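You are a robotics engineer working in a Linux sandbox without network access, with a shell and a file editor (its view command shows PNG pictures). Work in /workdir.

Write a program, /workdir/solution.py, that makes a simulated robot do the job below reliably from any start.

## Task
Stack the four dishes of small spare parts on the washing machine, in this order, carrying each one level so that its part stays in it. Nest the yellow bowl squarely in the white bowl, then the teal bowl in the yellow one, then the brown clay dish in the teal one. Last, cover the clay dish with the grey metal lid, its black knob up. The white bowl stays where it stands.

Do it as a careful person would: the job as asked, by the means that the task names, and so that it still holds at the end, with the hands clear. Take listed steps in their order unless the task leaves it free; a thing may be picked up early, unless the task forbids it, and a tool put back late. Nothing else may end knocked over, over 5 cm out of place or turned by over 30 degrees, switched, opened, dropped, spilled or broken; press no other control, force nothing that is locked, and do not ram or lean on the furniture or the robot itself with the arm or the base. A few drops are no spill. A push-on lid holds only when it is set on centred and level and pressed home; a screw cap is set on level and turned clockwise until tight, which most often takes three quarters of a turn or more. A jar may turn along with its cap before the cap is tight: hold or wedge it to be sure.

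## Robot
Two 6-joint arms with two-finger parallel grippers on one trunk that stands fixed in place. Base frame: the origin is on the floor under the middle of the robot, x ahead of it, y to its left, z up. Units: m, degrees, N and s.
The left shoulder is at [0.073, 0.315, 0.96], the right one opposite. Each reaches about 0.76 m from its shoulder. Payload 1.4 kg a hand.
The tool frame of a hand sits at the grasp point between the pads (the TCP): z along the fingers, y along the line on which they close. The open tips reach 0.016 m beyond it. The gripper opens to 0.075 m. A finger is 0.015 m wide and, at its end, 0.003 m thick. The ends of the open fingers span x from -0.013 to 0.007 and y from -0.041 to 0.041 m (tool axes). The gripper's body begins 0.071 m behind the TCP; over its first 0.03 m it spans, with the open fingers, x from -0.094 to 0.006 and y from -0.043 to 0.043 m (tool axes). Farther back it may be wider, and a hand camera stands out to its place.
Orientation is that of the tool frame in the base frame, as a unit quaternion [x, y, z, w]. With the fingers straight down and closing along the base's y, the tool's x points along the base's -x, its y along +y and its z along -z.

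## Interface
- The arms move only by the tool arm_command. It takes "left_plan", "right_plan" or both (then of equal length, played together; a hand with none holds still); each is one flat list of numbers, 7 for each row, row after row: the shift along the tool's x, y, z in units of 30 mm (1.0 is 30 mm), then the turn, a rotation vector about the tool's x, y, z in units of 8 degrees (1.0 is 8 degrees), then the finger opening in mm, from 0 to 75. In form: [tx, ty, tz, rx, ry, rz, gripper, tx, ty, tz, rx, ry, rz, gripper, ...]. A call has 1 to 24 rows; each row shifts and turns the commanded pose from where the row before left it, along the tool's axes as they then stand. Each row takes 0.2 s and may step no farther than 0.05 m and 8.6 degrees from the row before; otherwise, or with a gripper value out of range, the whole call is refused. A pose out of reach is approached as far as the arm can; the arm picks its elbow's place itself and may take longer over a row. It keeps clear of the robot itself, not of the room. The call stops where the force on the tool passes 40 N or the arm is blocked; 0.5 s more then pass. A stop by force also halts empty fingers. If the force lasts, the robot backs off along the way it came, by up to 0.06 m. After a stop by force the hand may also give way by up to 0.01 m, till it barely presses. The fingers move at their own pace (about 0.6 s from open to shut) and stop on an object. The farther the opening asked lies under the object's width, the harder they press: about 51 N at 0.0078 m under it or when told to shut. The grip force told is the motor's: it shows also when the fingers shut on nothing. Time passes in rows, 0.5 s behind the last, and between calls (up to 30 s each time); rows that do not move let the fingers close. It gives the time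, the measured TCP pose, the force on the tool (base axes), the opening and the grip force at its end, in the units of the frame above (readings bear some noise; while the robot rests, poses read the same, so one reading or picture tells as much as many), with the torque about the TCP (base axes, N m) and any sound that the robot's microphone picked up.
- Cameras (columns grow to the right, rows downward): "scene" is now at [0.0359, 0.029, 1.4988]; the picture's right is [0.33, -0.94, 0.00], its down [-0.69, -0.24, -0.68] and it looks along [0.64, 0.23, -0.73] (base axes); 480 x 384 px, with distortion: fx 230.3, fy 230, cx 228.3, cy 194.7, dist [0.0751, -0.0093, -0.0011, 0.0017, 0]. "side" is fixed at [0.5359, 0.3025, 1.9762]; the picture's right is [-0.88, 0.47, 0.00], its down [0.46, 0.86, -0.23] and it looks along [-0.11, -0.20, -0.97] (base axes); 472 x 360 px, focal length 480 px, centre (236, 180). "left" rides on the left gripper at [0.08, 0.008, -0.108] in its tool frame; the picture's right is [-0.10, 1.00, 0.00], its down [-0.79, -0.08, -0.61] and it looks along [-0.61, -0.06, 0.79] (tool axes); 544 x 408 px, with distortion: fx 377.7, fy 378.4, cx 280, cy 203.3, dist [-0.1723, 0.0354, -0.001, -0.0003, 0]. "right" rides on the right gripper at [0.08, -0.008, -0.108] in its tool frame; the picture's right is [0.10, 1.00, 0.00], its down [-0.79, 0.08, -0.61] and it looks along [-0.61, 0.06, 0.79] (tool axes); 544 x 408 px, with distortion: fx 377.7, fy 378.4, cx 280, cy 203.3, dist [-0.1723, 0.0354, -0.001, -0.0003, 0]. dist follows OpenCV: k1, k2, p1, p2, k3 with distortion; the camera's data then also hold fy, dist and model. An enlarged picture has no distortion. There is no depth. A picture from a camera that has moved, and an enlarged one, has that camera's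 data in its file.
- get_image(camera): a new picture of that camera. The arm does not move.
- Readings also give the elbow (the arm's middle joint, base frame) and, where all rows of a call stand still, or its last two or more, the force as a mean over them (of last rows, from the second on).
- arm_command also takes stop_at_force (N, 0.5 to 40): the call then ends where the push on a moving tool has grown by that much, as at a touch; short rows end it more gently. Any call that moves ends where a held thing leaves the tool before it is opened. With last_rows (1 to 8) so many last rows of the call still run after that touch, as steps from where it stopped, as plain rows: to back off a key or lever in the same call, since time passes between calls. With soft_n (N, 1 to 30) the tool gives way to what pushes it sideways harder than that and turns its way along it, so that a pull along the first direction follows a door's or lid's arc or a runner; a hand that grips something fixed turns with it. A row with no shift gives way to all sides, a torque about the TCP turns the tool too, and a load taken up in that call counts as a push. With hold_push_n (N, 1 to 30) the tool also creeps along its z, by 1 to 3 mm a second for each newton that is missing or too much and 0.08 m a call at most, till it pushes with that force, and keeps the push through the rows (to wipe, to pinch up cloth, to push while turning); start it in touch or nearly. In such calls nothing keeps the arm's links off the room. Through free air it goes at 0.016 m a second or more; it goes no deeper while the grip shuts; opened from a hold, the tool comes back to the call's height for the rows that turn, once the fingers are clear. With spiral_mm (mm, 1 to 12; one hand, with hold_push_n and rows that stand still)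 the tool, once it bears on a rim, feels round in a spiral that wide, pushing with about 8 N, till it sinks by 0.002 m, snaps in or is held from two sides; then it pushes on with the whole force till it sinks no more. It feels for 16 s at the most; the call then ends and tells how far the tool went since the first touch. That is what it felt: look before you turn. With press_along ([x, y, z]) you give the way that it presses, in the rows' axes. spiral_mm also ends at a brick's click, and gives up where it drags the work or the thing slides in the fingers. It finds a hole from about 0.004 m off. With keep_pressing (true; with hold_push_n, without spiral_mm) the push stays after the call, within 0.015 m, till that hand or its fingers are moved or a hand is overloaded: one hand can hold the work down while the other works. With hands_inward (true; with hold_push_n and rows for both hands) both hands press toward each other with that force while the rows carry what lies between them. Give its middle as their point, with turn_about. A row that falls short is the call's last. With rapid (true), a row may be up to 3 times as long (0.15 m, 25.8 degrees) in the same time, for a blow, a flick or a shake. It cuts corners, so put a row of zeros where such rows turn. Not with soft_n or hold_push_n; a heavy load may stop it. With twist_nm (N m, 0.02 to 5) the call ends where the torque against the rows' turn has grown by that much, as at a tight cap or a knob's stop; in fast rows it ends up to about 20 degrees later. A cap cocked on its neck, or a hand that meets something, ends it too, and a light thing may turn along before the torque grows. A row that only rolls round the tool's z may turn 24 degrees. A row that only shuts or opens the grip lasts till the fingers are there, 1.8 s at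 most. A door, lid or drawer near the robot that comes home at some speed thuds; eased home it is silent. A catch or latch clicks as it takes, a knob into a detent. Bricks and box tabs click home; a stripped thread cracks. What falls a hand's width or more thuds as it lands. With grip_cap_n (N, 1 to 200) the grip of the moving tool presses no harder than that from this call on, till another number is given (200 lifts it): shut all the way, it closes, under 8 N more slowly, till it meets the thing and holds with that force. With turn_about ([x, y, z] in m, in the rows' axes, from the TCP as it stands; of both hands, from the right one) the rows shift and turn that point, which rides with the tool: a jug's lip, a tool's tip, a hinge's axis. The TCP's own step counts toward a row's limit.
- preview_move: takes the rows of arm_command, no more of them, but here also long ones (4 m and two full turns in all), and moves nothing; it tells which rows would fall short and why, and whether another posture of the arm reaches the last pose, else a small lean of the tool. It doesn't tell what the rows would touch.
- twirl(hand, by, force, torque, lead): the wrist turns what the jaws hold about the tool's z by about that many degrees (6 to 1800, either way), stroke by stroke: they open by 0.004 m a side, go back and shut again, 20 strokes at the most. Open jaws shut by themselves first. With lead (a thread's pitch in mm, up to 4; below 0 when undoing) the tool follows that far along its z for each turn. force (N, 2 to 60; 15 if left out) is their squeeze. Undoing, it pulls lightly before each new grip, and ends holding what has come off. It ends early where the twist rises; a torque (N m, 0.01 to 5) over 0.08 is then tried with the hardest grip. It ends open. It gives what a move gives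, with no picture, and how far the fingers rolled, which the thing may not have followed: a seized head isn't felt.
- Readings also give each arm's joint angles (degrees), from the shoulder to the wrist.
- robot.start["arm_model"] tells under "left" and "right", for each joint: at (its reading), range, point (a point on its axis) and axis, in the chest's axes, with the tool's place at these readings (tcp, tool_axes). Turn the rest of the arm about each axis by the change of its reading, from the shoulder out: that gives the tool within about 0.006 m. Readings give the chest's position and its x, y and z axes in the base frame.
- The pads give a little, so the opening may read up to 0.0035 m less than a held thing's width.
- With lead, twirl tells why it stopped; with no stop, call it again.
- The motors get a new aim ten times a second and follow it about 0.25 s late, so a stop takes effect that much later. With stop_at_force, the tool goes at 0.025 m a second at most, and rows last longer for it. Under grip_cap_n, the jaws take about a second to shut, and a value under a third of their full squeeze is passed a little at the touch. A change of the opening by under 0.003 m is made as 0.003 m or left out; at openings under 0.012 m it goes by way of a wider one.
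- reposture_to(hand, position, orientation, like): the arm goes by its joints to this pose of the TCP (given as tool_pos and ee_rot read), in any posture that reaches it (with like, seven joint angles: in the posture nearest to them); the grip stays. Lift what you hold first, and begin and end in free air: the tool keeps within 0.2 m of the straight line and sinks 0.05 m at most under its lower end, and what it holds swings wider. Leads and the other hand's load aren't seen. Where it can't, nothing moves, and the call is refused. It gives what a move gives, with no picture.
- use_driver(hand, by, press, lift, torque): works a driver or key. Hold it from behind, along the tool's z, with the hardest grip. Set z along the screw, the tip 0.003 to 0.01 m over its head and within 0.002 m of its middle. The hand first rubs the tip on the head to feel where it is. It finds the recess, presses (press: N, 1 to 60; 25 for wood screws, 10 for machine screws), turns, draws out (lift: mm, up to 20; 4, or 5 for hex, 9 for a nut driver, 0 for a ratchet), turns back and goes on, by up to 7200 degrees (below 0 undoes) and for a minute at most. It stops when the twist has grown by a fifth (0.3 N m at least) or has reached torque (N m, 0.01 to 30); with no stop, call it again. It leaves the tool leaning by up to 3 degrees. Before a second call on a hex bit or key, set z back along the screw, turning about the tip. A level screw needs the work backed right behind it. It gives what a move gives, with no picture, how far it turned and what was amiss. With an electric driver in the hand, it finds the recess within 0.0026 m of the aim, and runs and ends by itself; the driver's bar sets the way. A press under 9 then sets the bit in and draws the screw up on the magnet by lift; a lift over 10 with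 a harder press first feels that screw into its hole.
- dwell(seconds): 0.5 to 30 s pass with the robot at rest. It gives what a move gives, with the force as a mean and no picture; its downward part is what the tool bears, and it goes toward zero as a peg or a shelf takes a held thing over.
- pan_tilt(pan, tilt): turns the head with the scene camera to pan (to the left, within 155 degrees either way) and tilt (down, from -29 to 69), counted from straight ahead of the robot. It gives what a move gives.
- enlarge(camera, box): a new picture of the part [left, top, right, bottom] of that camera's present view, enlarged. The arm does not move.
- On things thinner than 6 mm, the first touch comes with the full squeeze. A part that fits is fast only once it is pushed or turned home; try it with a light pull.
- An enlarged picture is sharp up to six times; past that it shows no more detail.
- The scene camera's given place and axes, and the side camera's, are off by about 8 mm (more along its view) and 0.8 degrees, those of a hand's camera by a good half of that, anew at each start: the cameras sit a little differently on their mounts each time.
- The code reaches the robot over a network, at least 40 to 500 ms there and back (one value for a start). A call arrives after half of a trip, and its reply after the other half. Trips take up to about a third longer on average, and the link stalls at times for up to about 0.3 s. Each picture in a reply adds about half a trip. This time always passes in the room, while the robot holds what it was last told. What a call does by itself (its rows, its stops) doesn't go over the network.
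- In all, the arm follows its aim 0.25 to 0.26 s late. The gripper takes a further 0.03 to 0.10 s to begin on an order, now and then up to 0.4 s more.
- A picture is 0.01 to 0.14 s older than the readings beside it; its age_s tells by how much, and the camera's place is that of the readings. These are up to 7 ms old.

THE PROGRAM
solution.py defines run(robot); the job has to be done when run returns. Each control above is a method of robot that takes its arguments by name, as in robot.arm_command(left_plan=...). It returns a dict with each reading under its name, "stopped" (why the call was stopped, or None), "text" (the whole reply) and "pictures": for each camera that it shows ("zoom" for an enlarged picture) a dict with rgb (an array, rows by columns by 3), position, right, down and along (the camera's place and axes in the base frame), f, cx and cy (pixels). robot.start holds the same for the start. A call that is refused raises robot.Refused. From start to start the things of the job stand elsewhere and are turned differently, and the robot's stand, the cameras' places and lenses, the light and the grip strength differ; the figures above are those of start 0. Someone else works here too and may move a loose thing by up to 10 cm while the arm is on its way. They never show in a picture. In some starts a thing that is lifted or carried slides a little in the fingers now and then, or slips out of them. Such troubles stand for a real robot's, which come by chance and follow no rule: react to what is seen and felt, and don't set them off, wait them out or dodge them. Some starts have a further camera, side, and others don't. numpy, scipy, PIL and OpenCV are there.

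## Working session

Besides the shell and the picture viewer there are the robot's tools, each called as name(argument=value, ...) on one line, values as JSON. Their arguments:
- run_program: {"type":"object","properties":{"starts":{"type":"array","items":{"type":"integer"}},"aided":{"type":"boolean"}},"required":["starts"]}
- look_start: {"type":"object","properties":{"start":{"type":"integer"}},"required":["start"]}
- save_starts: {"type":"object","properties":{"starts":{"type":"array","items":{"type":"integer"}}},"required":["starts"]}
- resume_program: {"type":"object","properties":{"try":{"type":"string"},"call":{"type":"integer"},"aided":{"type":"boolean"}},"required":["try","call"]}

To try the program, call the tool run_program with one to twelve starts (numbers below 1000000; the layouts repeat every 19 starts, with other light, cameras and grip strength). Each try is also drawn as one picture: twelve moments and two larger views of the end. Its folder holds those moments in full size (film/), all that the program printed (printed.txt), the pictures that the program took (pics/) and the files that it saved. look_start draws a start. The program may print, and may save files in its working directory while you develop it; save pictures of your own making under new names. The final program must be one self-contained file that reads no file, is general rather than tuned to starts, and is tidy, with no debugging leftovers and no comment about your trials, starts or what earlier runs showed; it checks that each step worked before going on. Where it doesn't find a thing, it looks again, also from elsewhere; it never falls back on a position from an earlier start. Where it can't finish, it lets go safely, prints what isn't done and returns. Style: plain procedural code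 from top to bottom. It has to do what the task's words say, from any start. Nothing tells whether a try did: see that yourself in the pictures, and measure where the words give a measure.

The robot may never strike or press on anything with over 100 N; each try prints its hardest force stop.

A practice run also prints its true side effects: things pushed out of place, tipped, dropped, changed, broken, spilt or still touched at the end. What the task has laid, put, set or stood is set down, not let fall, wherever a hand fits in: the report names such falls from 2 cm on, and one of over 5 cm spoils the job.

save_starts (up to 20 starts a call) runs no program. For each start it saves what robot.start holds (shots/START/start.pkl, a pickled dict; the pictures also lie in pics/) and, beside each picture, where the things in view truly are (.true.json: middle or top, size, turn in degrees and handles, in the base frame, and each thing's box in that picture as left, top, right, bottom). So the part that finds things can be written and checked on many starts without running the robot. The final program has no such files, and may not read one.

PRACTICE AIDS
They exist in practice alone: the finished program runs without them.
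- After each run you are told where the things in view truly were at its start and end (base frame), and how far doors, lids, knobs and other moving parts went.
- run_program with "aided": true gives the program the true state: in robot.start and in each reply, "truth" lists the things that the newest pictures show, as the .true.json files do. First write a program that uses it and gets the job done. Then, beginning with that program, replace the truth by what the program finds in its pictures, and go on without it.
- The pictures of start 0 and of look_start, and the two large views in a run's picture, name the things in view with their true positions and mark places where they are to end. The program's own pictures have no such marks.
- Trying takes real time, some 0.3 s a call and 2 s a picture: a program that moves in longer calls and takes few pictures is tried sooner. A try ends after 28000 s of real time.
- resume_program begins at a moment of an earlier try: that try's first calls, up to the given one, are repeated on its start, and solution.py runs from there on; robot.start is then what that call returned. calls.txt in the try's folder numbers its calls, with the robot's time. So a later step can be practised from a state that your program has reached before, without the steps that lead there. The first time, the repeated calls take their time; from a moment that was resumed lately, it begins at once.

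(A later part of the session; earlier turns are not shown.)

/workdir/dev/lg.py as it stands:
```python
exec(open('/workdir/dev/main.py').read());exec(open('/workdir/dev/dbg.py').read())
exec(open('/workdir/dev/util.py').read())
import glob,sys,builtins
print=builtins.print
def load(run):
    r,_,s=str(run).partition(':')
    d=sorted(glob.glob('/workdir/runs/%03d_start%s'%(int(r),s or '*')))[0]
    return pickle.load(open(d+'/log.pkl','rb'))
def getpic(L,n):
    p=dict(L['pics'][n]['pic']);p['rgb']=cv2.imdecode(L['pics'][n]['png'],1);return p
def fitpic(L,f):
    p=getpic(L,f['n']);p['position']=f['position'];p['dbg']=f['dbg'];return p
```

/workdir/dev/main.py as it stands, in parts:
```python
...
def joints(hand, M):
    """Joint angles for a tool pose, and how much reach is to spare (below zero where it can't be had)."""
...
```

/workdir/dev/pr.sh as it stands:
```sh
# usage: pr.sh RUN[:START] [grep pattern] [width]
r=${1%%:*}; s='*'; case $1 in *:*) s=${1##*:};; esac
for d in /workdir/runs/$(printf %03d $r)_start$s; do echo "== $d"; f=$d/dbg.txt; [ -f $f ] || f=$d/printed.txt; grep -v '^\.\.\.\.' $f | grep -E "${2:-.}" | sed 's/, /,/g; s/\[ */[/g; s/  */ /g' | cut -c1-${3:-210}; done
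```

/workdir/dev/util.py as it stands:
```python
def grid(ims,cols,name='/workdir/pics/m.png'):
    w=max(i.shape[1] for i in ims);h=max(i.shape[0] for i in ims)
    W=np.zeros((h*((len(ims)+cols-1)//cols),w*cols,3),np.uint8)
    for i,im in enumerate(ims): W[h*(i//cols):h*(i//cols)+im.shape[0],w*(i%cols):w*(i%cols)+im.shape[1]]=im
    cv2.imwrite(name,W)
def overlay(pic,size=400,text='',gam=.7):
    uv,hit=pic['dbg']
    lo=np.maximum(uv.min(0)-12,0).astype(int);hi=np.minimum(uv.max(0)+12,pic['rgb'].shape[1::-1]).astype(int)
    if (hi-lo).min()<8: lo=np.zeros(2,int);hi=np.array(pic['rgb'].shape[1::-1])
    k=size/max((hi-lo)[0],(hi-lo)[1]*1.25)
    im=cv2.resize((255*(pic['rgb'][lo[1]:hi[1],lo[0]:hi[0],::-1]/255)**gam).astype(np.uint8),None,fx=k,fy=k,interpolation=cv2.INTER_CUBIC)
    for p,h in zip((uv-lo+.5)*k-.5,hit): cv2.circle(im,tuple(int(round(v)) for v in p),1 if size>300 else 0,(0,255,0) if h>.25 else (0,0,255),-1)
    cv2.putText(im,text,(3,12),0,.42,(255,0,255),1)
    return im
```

```bash
cd /workdir && sh dev/pr.sh 12:17 . 330 | sed -n '/plan teal/,$p' | head -20;  sh dev/pr.sh 12:5 | sed -n '/plan clay/,/plan lid/p' | grep -v fit | sed 's/| part.*//'; sh dev/pr.sh 12:5 | sed -n '/plan yellow/,/plan teal/p' | grep -v fit| sed 's/| part.*//'
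```

```text
plan teal right 140 120 65 9.8
 fit 26 right teal d [9.4 -5.8 25.6] tilt [-4. -4.6] m 0.80 c 1 dbt 0.7 err [-3. 3. 15.]
 fit 27 right teal d [-1.4 2.3 -0.5] tilt [-1.6 -1.8] m 0.78 c 1 dbt 2.0 err [-6. 3. 14.]
 fit 28 right teal d [1.2 5.4 -0.5] tilt [-2.4 -1.9] m 0.79 c 1 dbt 1.5 err [-4. 9. 14.]
 fit 29 right teal d [0.2 -2. 1.5] tilt [-2.5 -2. ] m 0.77 c 1 dbt 1.3 err [-4. 7. 15.]
 fit 30 right teal d [0.1 0.7 -0.2] tilt [-2.6 -1.4] m 0.69 c 1 dbt 1.6 err [-4. 7. 15.]
 fit 31 right teal d [-0.3 -1.2 -0.9] tilt [-2.5 -2.3] m 0.76 c 1 dbt 1.5 err [-4. 7. 14.]
 before close t 114.5 w 0.045 0.0 F [-7.5,-1.8,1.1] lag [0. -0. 3.] | yellow [0.611,0.129,0.896] 2 85.0 | teal [0.73,-0.061,0.883] 0 90.0 | part [0. 0.] 0
 touch t 118.2 w 0.0079 20.9 F [-5.9,-2.3,-1.3] lag [-2. -1. -2.] | yellow [0.611,0.129,0.896] 2 85.0 | teal [0.726,-0.056,0.884] 2 94.0 | part [2. 1.] 2
 closed t 119.2 w 0.0079 21.2 F [-6.4,-1.9,-0.5] lag [-2. -1. -2.] | yellow [0.611,0.129,0.896] 2 85.0 | teal [0.727,-0.056,0.884] 3 94.0 | part [1. 1.] 3
 fit 32 scene teal d [-4. 5.8 -0. ] tilt [-0.8 0.7] m 0.43 c 1 dbt 3.1 err [-14. 6. -12.]
 lifted t 120.6 w 0.0079 21.1 F [1.9,0.2,-1.2] lag [-2. -1. -3.] | yellow [0.611,0.129,0.896] 2 85.0 | teal [0.726,-0.057,0.899] 2 94.0 | part [2. 1.] 2
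 fit 33 scene teal d [-8.5 -4.2 -3.1] tilt [-0.5 -0.4] m 0.48 c 1 dbt 2.9 err [-16. 6. -10.]
 beside t 125.3 w 0.0079 21.1 F [3.8,0.6,-1.5] lag [-3. -2. -14.] | yellow [0.611,0.129,0.896] 2 85.0 | teal [0.692,-0.026,0.987] 2 98.0 | part [1. 1.] 2
 fit 34 scene yellow d [0.3 0.1 -0.2] tilt [-0.6 0.3] m 0.60 c 1 dbt 1.6 err [-15. 6. -10.]
 !! t 127.4 stopped stopped in row 5 (right hand): the force on the tool passed its limit at 40 N (the readings are from after the stop); the commanded pose is now the measured one
The teal bowl: the right arm was stopped: stopped in row 5 (right hand): the force on the tool passed its limit at 40 N (the readings are from after the stop); the commanded pose is now the measured one.
 SETBACK t 127.4 w 0.0079 20.9 F [8.3,2.8,0.9] lag [0. 0. 0.] | yellow [0.611,0.129,0.896] 2 85.0 | teal [0.676,0.001,0.975] 1 98.0 | part [0. 1.] 1
 !! t 131.7 stopped stopped in row 4 (right hand): the force on the tool passed its limit at 40 N (the readings are from after the stop); the commanded pose is now the measured one
Traceback (most recent call last):
plan clay left 120 120 40 0.3
 before close t 190.6 w 0.0451 0.1 F [3.0,-0.1,-0.4] lag [-0. -1. -5.] | teal [0.513,0.055,0.933] 1 103.0 | clay [0.63,0.234,0.878] 0 90.0 
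 touch t 195.4 w 0.0091 5.3 F [4.7,-0.4,0.6] lag [2. -2. -3.] | teal [0.513,0.055,0.933] 1 103.0 | clay [0.63,0.237,0.878] 0 91.0 
 closed t 196.5 w 0.0072 43.3 F [0.9,-0.4,0.8] lag [2. -1. -2.] | teal [0.513,0.055,0.933] 1 103.0 | clay [0.638,0.238,0.879] 1 97.0 
 lifted t 200.5 w 0.0072 42.7 F [0.4,0.1,-2.3] lag [-12. 2. -19.] | teal [0.513,0.055,0.933] 1 103.0 | clay [0.635,0.24,0.89] 3 95.0 
 beside t 206.7 w 0.0072 42.9 F [8.3,-0.4,0.5] lag [-6. 3. -26.] | teal [0.513,0.055,0.933] 1 103.0 | clay [0.611,0.204,1.012] 0 92.0 
 way t 209.7 w 0.0072 42.3 F [11.7,-1.8,2.9] lag [-8. 4. -24.] | teal [0.513,0.055,0.933] 1 103.0 | clay [0.588,0.172,1.019] 0 88.0 
 way t 211.7 w 0.0072 42.4 F [11.9,-2.7,2.2] lag [-7. 4. -23.] | teal [0.513,0.055,0.933] 1 103.0 | clay [0.566,0.136,1.018] 0 84.0 
 way t 215.0 w 0.0072 42.6 F [9.2,-3.4,1.8] lag [-7. 5. -22.] | teal [0.513,0.055,0.933] 1 103.0 | clay [0.513,0.056,1.017] 1 73.0 
 over [0.5 1.4 -1. ] 0.9
 bear [0.7 0.1 25.5] [-0.4 0.1] sunk 0.9 excess 3.1
 down t 220.0 w 0.0072 42.8 F [0.4,0.5,0.3] lag [-9. 5. -17.] | teal [0.513,0.055,0.933] 1 103.0 | clay [0.513,0.055,0.99] 0 73.0 
 bear [-0. 0. 20.1] [-0.1 -0. ] sunk 5.5 excess 0.0
 down t 221.7 w 0.0072 43.1 F [-0.3,0.7,-1.6] lag [-9. 5. -19.] | teal [0.513,0.055,0.933] 1 103.0 | clay [0.513,0.055,0.985] 0 73.0 
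 bear [-0.3 0.1 17.7] [0.1 -0.1] sunk 2.6 excess 1.4
 down t 223.4 w 0.0072 42.9 F [0.3,0.9,-0.1] lag [-9. 6. -18.] | teal [0.513,0.055,0.933] 1 103.0 | clay [0.512,0.055,0.982] 0 73.0 
 bear [-0.9 0.1 14.4] [0.2 -0.1] sunk 3.3 excess 0.0
 down t 225.2 w 0.0072 42.4 F [-0.5,-0.3,-1.9] lag [-9. 6. -17.] | teal [0.513,0.055,0.933] 1 103.0 | clay [0.512,0.055,0.978] 0 73.0 
 bear [-0. -0.2 6.1] [0. -0.2] sunk 7.9 excess 0.0
 down t 226.8 w 0.0072 42.8 F [5.7,-2.3,-0.9] lag [-9. 6. -21.] | teal [0.513,0.055,0.933] 1 103.0 | clay [0.513,0.054,0.97] 0 73.0 
 bear [0.7 -0.7 5.8] [-0.2 0. ] sunk 0.8 excess 3.2
 down t 228.5 w 0.0072 43.3 F [4.0,-1.6,0.7] lag [-8. 5. -18.] | teal [0.513,0.055,0.932] 0 103.0 | clay [0.514,0.054,0.97] 1 73.0 
 bear [1. -1.3 5.3] [-0.7 0.3] sunk 0.3 excess 6.9
 down t 230.2 w 0.0072 42.8 F [1.3,-0.9,-0.7] lag [-7. 4. -14.] | teal [0.513,0.054,0.933] 1 103.0 | clay [0.514,0.053,0.969] 1 73.0 
 bear [1.9 -2.2 4.7] [-1. 0.7] sunk 0.9 excess 10.0
 down t 231.8 w 0.0072 43.1 F [-5.4,1.9,-2.8] lag [-5. 3. -12.] | teal [0.514,0.054,0.933] 1 103.0 | clay [0.516,0.052,0.969] 1 73.0 
 seated t 231.8 w 0.0072 43.1 F [-5.4,1.9,-2.8] lag [-5. 3. -12.] | teal [0.514,0.054,0.933] 1 103.0 | clay [0.516,0.052,0.969] 1 73.0 
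 clear t 248.1 w 0.0749 0.1 F [0.1,-0.6,0.7] lag [2. -1. -2.] | teal [0.513,0.055,0.932] 0 103.0 | clay [0.514,0.053,0.967] 5 73.0
 stands? clay [-1.1 -0.5 3.9] [-3.8 3.6]
plan lid left 90 90 40 0.3
plan yellow left 120 120 40 0.3
 before close t 36.4 w 0.0451 0.0 F [4.0,0.8,0.9] lag [0. -0. -0.] | white [0.51,0.054,0.883] -1 90.0 | yellow [0.45,0.254,0.883] 0 90.0 
 touch t 41.0 w 0.0026 8.7 F [0.5,0.3,0.6] lag [0. 0. -0.] | white [0.51,0.054,0.883] -1 90.0 | yellow [0.452,0.257,0.884] 1 93.0 
 closed t 42.1 w 0.0024 15.1 F [0.1,0.6,0.9] lag [0. -0. -0.] | white [0.51,0.054,0.883] -1 90.0 | yellow [0.452,0.257,0.884] 1 93.0 
 lifted t 44.9 w 0.0024 14.5 F [2.2,-0.9,-2.1] lag [-2. -0. -2.] | white [0.51,0.054,0.883] -1 90.0 | yellow [0.451,0.255,0.9] 1 91.0 
 beside t 48.5 w 0.0024 14.8 F [-3.6,1.4,-3.0] lag [-2. 1. -4.] | white [0.51,0.054,0.883] 0 90.0 | yellow [0.459,0.225,0.973] 1 88.0 
 way t 51.3 w 0.0024 14.8 F [-4.7,1.1,-1.7] lag [-3. 2. -5.] | white [0.51,0.054,0.883] 0 90.0 | yellow [0.468,0.189,0.973] 1 83.0 
 way t 53.5 w 0.0024 15.0 F [-3.3,1.3,-1.8] lag [-2. 1. -4.] | white [0.51,0.054,0.883] 0 90.0 | yellow [0.482,0.147,0.974] 0 79.0 
 way t 57.1 w 0.0024 14.6 F [-4.7,1.7,-2.4] lag [-1. 2. -4.] | white [0.51,0.054,0.883] 0 90.0 | yellow [0.51,0.056,0.973] 0 70.0 
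 over [-2.3 1.8 -0.6] 1.3
 bear [-1. -0.1 20.6] [0.1 -0. ] sunk 4.3 excess 0.0
 down t 61.4 w 0.0024 14.5 F [1.6,-0.5,1.4] lag [-2. 2. -5.] | white [0.51,0.054,0.883] 0 90.0 | yellow [0.51,0.054,0.92] 1 70.0 
 bear [-1.1 -1.2 18.4] [-0.1 0.1] sunk 2.2 excess 1.8
 down t 63.0 w 0.0024 15.1 F [1.9,0.8,2.1] lag [-3. 1. -3.] | white [0.51,0.054,0.883] 0 90.0 | yellow [0.51,0.053,0.918] 1 69.0 
 bear [-1. -1.5 14.2] [-0.2 0. ] sunk 4.2 excess 0.0
 down t 64.6 w 0.0024 15.1 F [0.3,-1.1,1.3] lag [-3. 1. -3.] | white [0.51,0.054,0.883] 0 90.0 | yellow [0.51,0.053,0.914] 1 69.0 
 bear [-0.5 -0.9 10.6] [-0.3 0.3] sunk 3.8 excess 0.0
 down t 66.2 w 0.0024 15.5 F [0.1,0.5,1.8] lag [-2. 1. -3.] | white [0.51,0.054,0.883] 0 90.0 | yellow [0.511,0.053,0.91] 1 69.0 
 bear [-0.8 -0.2 7.2] [0.6 0.1] sunk 3.9 excess 0.0
 down t 67.9 w 0.0024 14.5 F [-2.4,0.5,0.8] lag [-3. 1. -4.] | white [0.51,0.054,0.883] 0 90.0 | yellow [0.51,0.054,0.906] 1 69.0 
 bear [-0.1 -0.2 6.3] [0.7 0.1] sunk 0.8 excess 3.2
 down t 69.5 w 0.0024 15.2 F [4.1,-2.0,5.4] lag [-2. 1. -0.] | white [0.511,0.054,0.883] 0 90.0 | yellow [0.511,0.054,0.906] 1 69.0 
 bear [1.4 -0.4 6.4] [0.5 0.6] sunk 0.1 excess 7.1
 down t 71.0 w 0.0024 15.3 F [2.8,-1.2,4.0] lag [-1. 1. 3.] | white [0.512,0.054,0.883] 0 89.0 | yellow [0.512,0.054,0.906] 1 68.0 
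 seated t 71.0 w 0.0024 15.3 F [2.8,-1.2,4.0] lag [-1. 1. 3.] | white [0.512,0.054,0.883] 0 89.0 | yellow [0.512,0.054,0.906] 1 68.0 
 clear t 87.0 w 0.0749 0.0 F [0.0,0.0,1.2] lag [2. -0. -1.] | white [0.512,0.053,0.883] -1 89.0 | yellow [0.512,0.053,0.906] 1 68.0
 stands? yellow [1.8 -0.7 5.4] [-0.1 0.3]
plan teal right -130 -130 40 0.3
```

```bash
cd /workdir && cat > dev/mv.py <<'E'
exec(open('/workdir/dev/lg.py').read())
np.set_printoptions(precision=1,suppress=True,linewidth=220,floatmode='fixed')
L=load(sys.argv[1]);names=sys.argv[4:]
for m in L['moves']:
    if float(sys.argv[2])<=m['t']<=float(sys.argv[3]):
        h=m['hand'];q,sp=joints(h,m['read']);ss=joints(h,m.get('sent',m['aim']))[1]
        print(m['t'],h[0],m['read'][:3,3]*1000,q,'spare %.0f/%.0f'%(sp*1000,ss*1000),'F',np.array(m['force']),'w',m['width'],*['%s %s %s %s'%(n,m['truth'][n]['centre'],m['truth'][n]['tilt'],m['truth'][n]['yaw']) for n in names if n in m['truth']])
E
python3 dev/mv.py 12:17 98 135 | sed 's/  */ /g'; python3 dev/mv.py 12:5 230 242 clay teal | sed 's/  */ /g'; python3 dev/mv.py 11:3 222 232 clay teal | sed 's/  */ /g'; grep -c . runs/012_start5/dbg.txt; sh dev/pr.sh 12:5 | sed -n '/plan clay/,/before close/p'
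```

```text
98.4 r [664.9 -25.4 921.9] [ 15.6 61.6 46.2 15.9 45.7 -34.2] spare 21/21 F [-14.1 -4.7 0.3] w 0.045
99.4 r [662.1 -26.4 913.0] [ 15.6 60.8 49.7 13.3 45.6 -33.9] spare 25/25 F [15.7 3.5 -0.8] w 0.045
100.5 r [663.0 -27.4 923.4] [ 15.5 60.1 49.1 13.9 45.7 -34.0] spare 24/22 F [-6.4 -2.1 -1.9] w 0.045
101.5 r [666.1 -25.5 933.1] [ 15.5 60.4 46.9 14.9 45.9 -34.1] spare 21/21 F [-0.3 0.1 -0.1] w 0.045
102.8 r [663.4 -22.6 918.4] [ 15.9 60.8 49.2 12.9 45.6 -34.4] spare 24/24 F [-9.3 -2.3 0.9] w 0.045
103.8 r [665.4 -20.1 919.3] [ 16.1 61.5 47.6 13.5 45.3 -34.5] spare 22/21 F [-8.4 -2.0 0.1] w 0.045
104.8 r [665.7 -21.4 919.6] [ 16.0 61.5 47.6 13.5 45.5 -34.2] spare 22/23 F [4.9 1.4 0.1] w 0.045
105.8 r [665.0 -21.7 918.7] [ 16.0 61.4 47.9 13.5 45.4 -34.4] spare 23/24 F [ 5.9 3.1 -0.4] w 0.045
106.8 r [663.6 -22.7 919.4] [ 15.9 60.5 49.7 12.2 45.5 -34.0] spare 25/24 F [-2.2 -1.1 -0.6] w 0.045
108.1 r [665.1 -21.9 927.3] [ 15.9 60.3 48.6 12.9 45.5 -34.1] spare 24/21 F [-1.1 0.1 -0.8] w 0.045
109.1 r [665.8 -21.3 929.5] [ 16.0 60.7 47.2 14.1 45.5 -34.2] spare 22/21 F [3.4 0.7 1.9] w 0.045
110.1 r [665.2 -23.0 919.9] [ 15.7 61.1 48.6 12.7 46.0 -34.4] spare 24/24 F [-0.6 0.8 1.7] w 0.045
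111.2 r [664.1 -23.8 917.6] [ 15.8 60.8 49.2 12.7 45.6 -34.2] spare 25/24 F [14.1 3.5 -0.4] w 0.045
112.2 r [666.0 -23.0 925.9] [ 15.8 60.8 47.9 13.4 45.7 -34.2] spare 23/22 F [-6.1 -1.1 -1.6] w 0.045
113.5 r [666.0 -22.0 926.0] [ 16.0 60.7 47.7 13.8 45.1 -34.6] spare 22/22 F [-4.5 -1.0 -0.3] w 0.045
114.5 r [665.7 -23.1 921.4] [ 15.9 60.9 48.2 13.6 45.0 -34.8] spare 23/23 F [-7.5 -1.8 1.1] w 0.045
116.2 r [664.8 -22.7 919.2] [ 16.0 61.0 48.3 13.6 45.1 -34.7] spare 23/23 F [2.4 0.7 2.6] w 0.022
118.2 r [663.1 -23.6 916.2] [ 15.9 60.9 48.9 13.8 45.1 -34.7] spare 24/23 F [-5.9 -2.3 -1.3] w 0.0079
119.2 r [663.2 -23.6 916.2] [ 15.9 60.9 48.8 13.8 45.1 -34.7] spare 24/23 F [-6.4 -1.9 -0.5] w 0.0079
120.6 r [663.4 -24.3 931.5] [ 15.9 60.6 45.9 17.2 45.0 -34.6] spare 20/18 F [ 1.9 0.2 -1.2] w 0.0079
124.3 r [ 631.0 3.9 1009.2] [ 18.8 64.1 19.7 43.0 46.6 -35.4] spare 1/-0 F [-4.9 -1.9 -2.1] w 0.0079
125.3 r [ 634.4 5.3 1025.7] [ 18.8 61.8 22.3 39.5 46.7 -34.9] spare 1/-0 F [ 3.8 0.6 -1.5] w 0.0079
127.4 r [ 619.6 33.1 1007.4] [ 22.2 63.2 21.7 40.8 43.0 -31.6] spare 1/-1 F [8.3 2.8 0.9] w 0.0079
129.2 r [ 634.9 5.3 1042.8] [ 18.8 60.1 23.1 38.0 46.7 -34.6] spare 2/1 F [5.2 1.4 1.6] w 0.0079
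130.4 r [632.5 4.3 999.6] [ 18.7 63.3 23.4 40.2 46.8 -34.8] spare 2/1 F [-7.3 -1.7 -4.0] w 0.0079
131.7 r [629.3 3.5 991.6] [ 18.8 64.0 22.8 42.0 46.7 -35.1] spare 2/0 F [7.9 4.4 0.6] w 0.0079
230.2 l [524.1 115.6 990.3] [-21.5 22.0 83.1 33.8 5.7 -24.0] spare 92/93 F [ 1.3 -0.9 -0.7] w 0.0072 clay [0.514, 0.053, 0.969] 1 73.0 teal [0.513, 0.054, 0.933] 1 103.0
231.8 l [525.2 115.4 988.7] [-21.4 22.0 83.7 32.9 5.5 -24.1] spare 93/93 F [-5.4 1.9 -2.8] w 0.0072 clay [0.516, 0.052, 0.969] 1 73.0 teal [0.514, 0.054, 0.933] 1 103.0
234.3 l [529.4 111.8 992.3] [-21.4 22.0 83.7 31.4 5.0 -24.5] spare 93/93 F [-1.0 -0.3 -0.3] w 0.0271 clay [0.514, 0.053, 0.967] 5 73.0 teal [0.513, 0.055, 0.932] 0 103.0
236.9 l [ 501.0 119.5 1043.5] [-21.8 14.8 82.1 39.2 5.1 -25.0] spare 89/88 F [ 0.7 1.3 -1.7] w 0.0271 clay [0.514, 0.053, 0.967] 5 73.0 teal [0.513, 0.055, 0.932] 0 103.0
239.0 l [ 461.0 130.2 1107.2] [-22.6 8.9 74.5 52.9 5.7 -25.5] spare 71/70 F [ 2.1 -1.1 -1.0] w 0.0271 clay [0.514, 0.053, 0.967] 5 73.0 teal [0.513, 0.055, 0.932] 0 103.0
241.4 l [ 407.7 152.7 1148.2] [-22.9 -9.7 89.6 45.2 -0.1 -0.1] spare 109/111 F [ 2.2 -0.9 2.2] w 0.0271 clay [0.514, 0.053, 0.967] 5 73.0 teal [0.513, 0.055, 0.932] 0 103.0
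222.8 l [568.7 113.9 993.3] [-20.7 27.5 77.6 28.4 8.5 -25.3] spare 78/76 F [-2.4 1.4 -2.1] w 0.0085 clay [0.564, 0.053, 0.969] 1 78.0 teal [0.561, 0.056, 0.934] 3 107.0
224.2 l [568.6 113.4 993.5] [-20.9 27.7 77.1 29.0 8.9 -25.3] spare 77/75 F [-5.0 2.2 -2.8] w 0.0085 clay [0.564, 0.053, 0.969] 1 79.0 teal [0.561, 0.056, 0.934] 4 107.0
226.1 l [569.7 112.8 995.4] [-20.9 27.8 76.8 28.9 8.8 -25.4] spare 76/75 F [-3.7 1.9 -1.9] w 0.0285 clay [0.564, 0.053, 0.967] 4 78.0 teal [0.562, 0.055, 0.933] 1 107.0
228.5 l [ 542.8 117.2 1035.8] [-21.7 21.2 77.3 34.4 9.5 -25.6] spare 77/77 F [0.9 0.9 0.0] w 0.0285 clay [0.564, 0.053, 0.967] 4 78.0 teal [0.562, 0.055, 0.933] 1 107.0
230.3 l [ 499.2 124.3 1091.8] [-23.0 14.0 73.4 46.4 10.4 -27.0] spare 68/67 F [ 0.5 0.7 -2.0] w 0.0285 clay [0.564, 0.053, 0.967] 4 78.0 teal [0.562, 0.055, 0.933] 1 107.0
201
plan clay left 120 120 40 0.3
 fit 45 left clay d [13.5 14.7 7. ] tilt [1.2 0.2] m 0.54 c 1 dbt 0.5 err [11. 3. -7.]
 fit 46 left clay d [0. -0.7 2.6] tilt [1.1 0.3] m 0.52 c 1 dbt 0.7 err [11. 2. -5.]
 fit 47 left clay d [2.1 -0.4 1.6] tilt [0.9 0.2] m 0.55 c 1 dbt 0.5 err [14. 2. -3.]
 fit 48 left clay d [-0.7 -0.8 0.8] tilt [0.9 0.1] m 0.57 c 1 dbt 0.6 err [13. 1. -2.]
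 before close t 190.6 w 0.0451 0.1 F [3.0,-0.1,-0.4] lag [-0. -1. -5.] | teal [0.513,0.055,0.933] 1 103.0 | clay [0.63,0.234,0.878] 0 90.0 | part [0. 0.] 0
```

```bash
cd /workdir && ls -la . dev runs | head -100 && wc -l dev/*.py
```

```text
.:
total 84
drwxr-xr-x  8 agent agent  4096 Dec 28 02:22 .
drwxr-xr-x 22 root  root   4096 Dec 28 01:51 ..
drwxr-xr-x  2 agent agent  4096 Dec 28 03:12 __pycache__
drwxr-xr-x  2 agent agent  4096 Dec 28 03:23 dev
-rw-r--r--  1 agent agent   342 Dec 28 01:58 mont.py
drwxr-xr-x  2 agent agent  4096 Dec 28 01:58 pics
drwxr-xr-x 17 agent agent  4096 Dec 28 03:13 runs
drwxr-xr-x 41 agent agent  4096 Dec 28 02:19 shots
-rw-r--r--  1 agent agent 41166 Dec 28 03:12 solution.py
drwxr-xr-x  3 agent agent  4096 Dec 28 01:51 start0
-rw-r--r--  1 agent agent   764 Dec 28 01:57 summ.py

dev:
total 188
drwxr-xr-x 2 agent agent  4096 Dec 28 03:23 .
drwxr-xr-x 8 agent agent  4096 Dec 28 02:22 ..
-rw-r--r-- 1 agent agent  1115 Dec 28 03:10 bias.py
-rw-r--r-- 1 agent agent    89 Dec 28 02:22 build.sh
-rw-r--r-- 1 agent agent  3766 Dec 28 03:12 dbg.py
-rw-r--r-- 1 agent agent  1063 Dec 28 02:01 e1.py
-rw-r--r-- 1 agent agent  1377 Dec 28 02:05 e2.py
-rw-r--r-- 1 agent agent   450 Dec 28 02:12 e3.py
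-rw-r--r-- 1 agent agent  1033 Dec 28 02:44 exp1.py
-rw-r--r-- 1 agent agent  1318 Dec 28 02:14 fing.py
-rw-r--r-- 1 agent agent  1646 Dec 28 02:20 fing2.py
-rw-r--r-- 1 agent agent  1901 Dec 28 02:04 geo1.py
-rw-r--r-- 1 agent agent  3944 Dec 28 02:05 geo2.py
-rw-r--r-- 1 agent agent  1779 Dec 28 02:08 geo3.py
-rw-r--r-- 1 agent agent  2223 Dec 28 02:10 geo4.py
-rw-r--r-- 1 agent agent  1091 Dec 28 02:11 geo5.py
-rw-r--r-- 1 agent agent  2314 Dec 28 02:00 kin.py
-rw-r--r-- 1 agent agent   755 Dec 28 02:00 kin0.py
-rw-r--r-- 1 agent agent   541 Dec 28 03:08 lg.py
-rw-r--r-- 1 agent agent  5130 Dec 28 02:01 lib0.py
-rw-r--r-- 1 agent agent 37400 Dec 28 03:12 main.py
-rw-r--r-- 1 agent agent   566 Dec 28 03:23 mv.py
-rw-r--r-- 1 agent agent   579 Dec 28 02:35 parts.py
-rw-r--r-- 1 agent agent   443 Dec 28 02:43 play.py
-rw-r--r-- 1 agent agent   931 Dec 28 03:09 play2.py
-rw-r--r-- 1 agent agent   565 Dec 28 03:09 pp.py
-rw-r--r-- 1 agent agent   324 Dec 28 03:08 pr.sh
-rw-r--r-- 1 agent agent   872 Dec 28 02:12 reach.py
-rw-r--r-- 1 agent agent   617 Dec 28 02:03 show.py
-rw-r--r-- 1 agent agent   785 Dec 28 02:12 t1.py
-rw-r--r-- 1 agent agent   970 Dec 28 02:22 t2.py
-rw-r--r-- 1 agent agent   517 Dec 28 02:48 t3.py
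-rw-r--r-- 1 agent agent   957 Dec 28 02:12 util.py
-rw-r--r-- 1 agent agent   734 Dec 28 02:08 v1.py
-rw-r--r-- 1 agent agent  8978 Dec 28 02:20 vis.py

runs:
total 68
drwxr-xr-x 17 agent agent 4096 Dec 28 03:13 .
drwxr-xr-x  8 agent agent 4096 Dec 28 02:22 ..
drwxr-xr-x  4 agent agent 4096 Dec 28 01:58 002_start0
drwxr-xr-x  4 agent agent 4096 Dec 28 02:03 003_start0
drwxr-xr-x  4 agent agent 4096 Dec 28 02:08 004_start11
drwxr-xr-x  4 agent agent 4096 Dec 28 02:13 005_start17
drwxr-xr-x  4 agent agent 4096 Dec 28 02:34 007_start0
drwxr-xr-x  4 agent agent 4096 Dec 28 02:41 008_start0
drwxr-xr-x  4 agent agent 4096 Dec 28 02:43 009_start0
drwxr-xr-x  3 agent agent 4096 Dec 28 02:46 010_start0
drwxr-xr-x  4 agent agent 4096 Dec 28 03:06 011_start0
drwxr-xr-x  4 agent agent 4096 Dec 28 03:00 011_start17
drwxr-xr-x  4 agent agent 4096 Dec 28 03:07 011_start3
drwxr-xr-x  4 agent agent 4096 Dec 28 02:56 011_start5
drwxr-xr-x  4 agent agent 4096 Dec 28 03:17 012_start17
drwxr-xr-x  4 agent agent 4096 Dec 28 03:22 012_start3
drwxr-xr-x  4 agent agent 4096 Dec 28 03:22 012_start5
   21 dev/bias.py
   58 dev/dbg.py
   23 dev/e1.py
   22 dev/e2.py
    8 dev/e3.py
   24 dev/exp1.py
   20 dev/fing.py
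   28 dev/fing2.py
   30 dev/geo1.py
   65 dev/geo2.py
   27 dev/geo3.py
   33 dev/geo4.py
   15 dev/geo5.py
   46 dev/kin.py
   18 dev/kin0.py
   12 dev/lg.py
   99 dev/lib0.py
  813 dev/main.py
    7 dev/mv.py
   11 dev/parts.py
    7 dev/play.py
   16 dev/play2.py
   10 dev/pp.py
   16 dev/reach.py
   11 dev/show.py
   12 dev/t1.py
   15 dev/t2.py
   12 dev/t3.py
   14 dev/util.py
   10 dev/v1.py
  163 dev/vis.py
 1666 total
```

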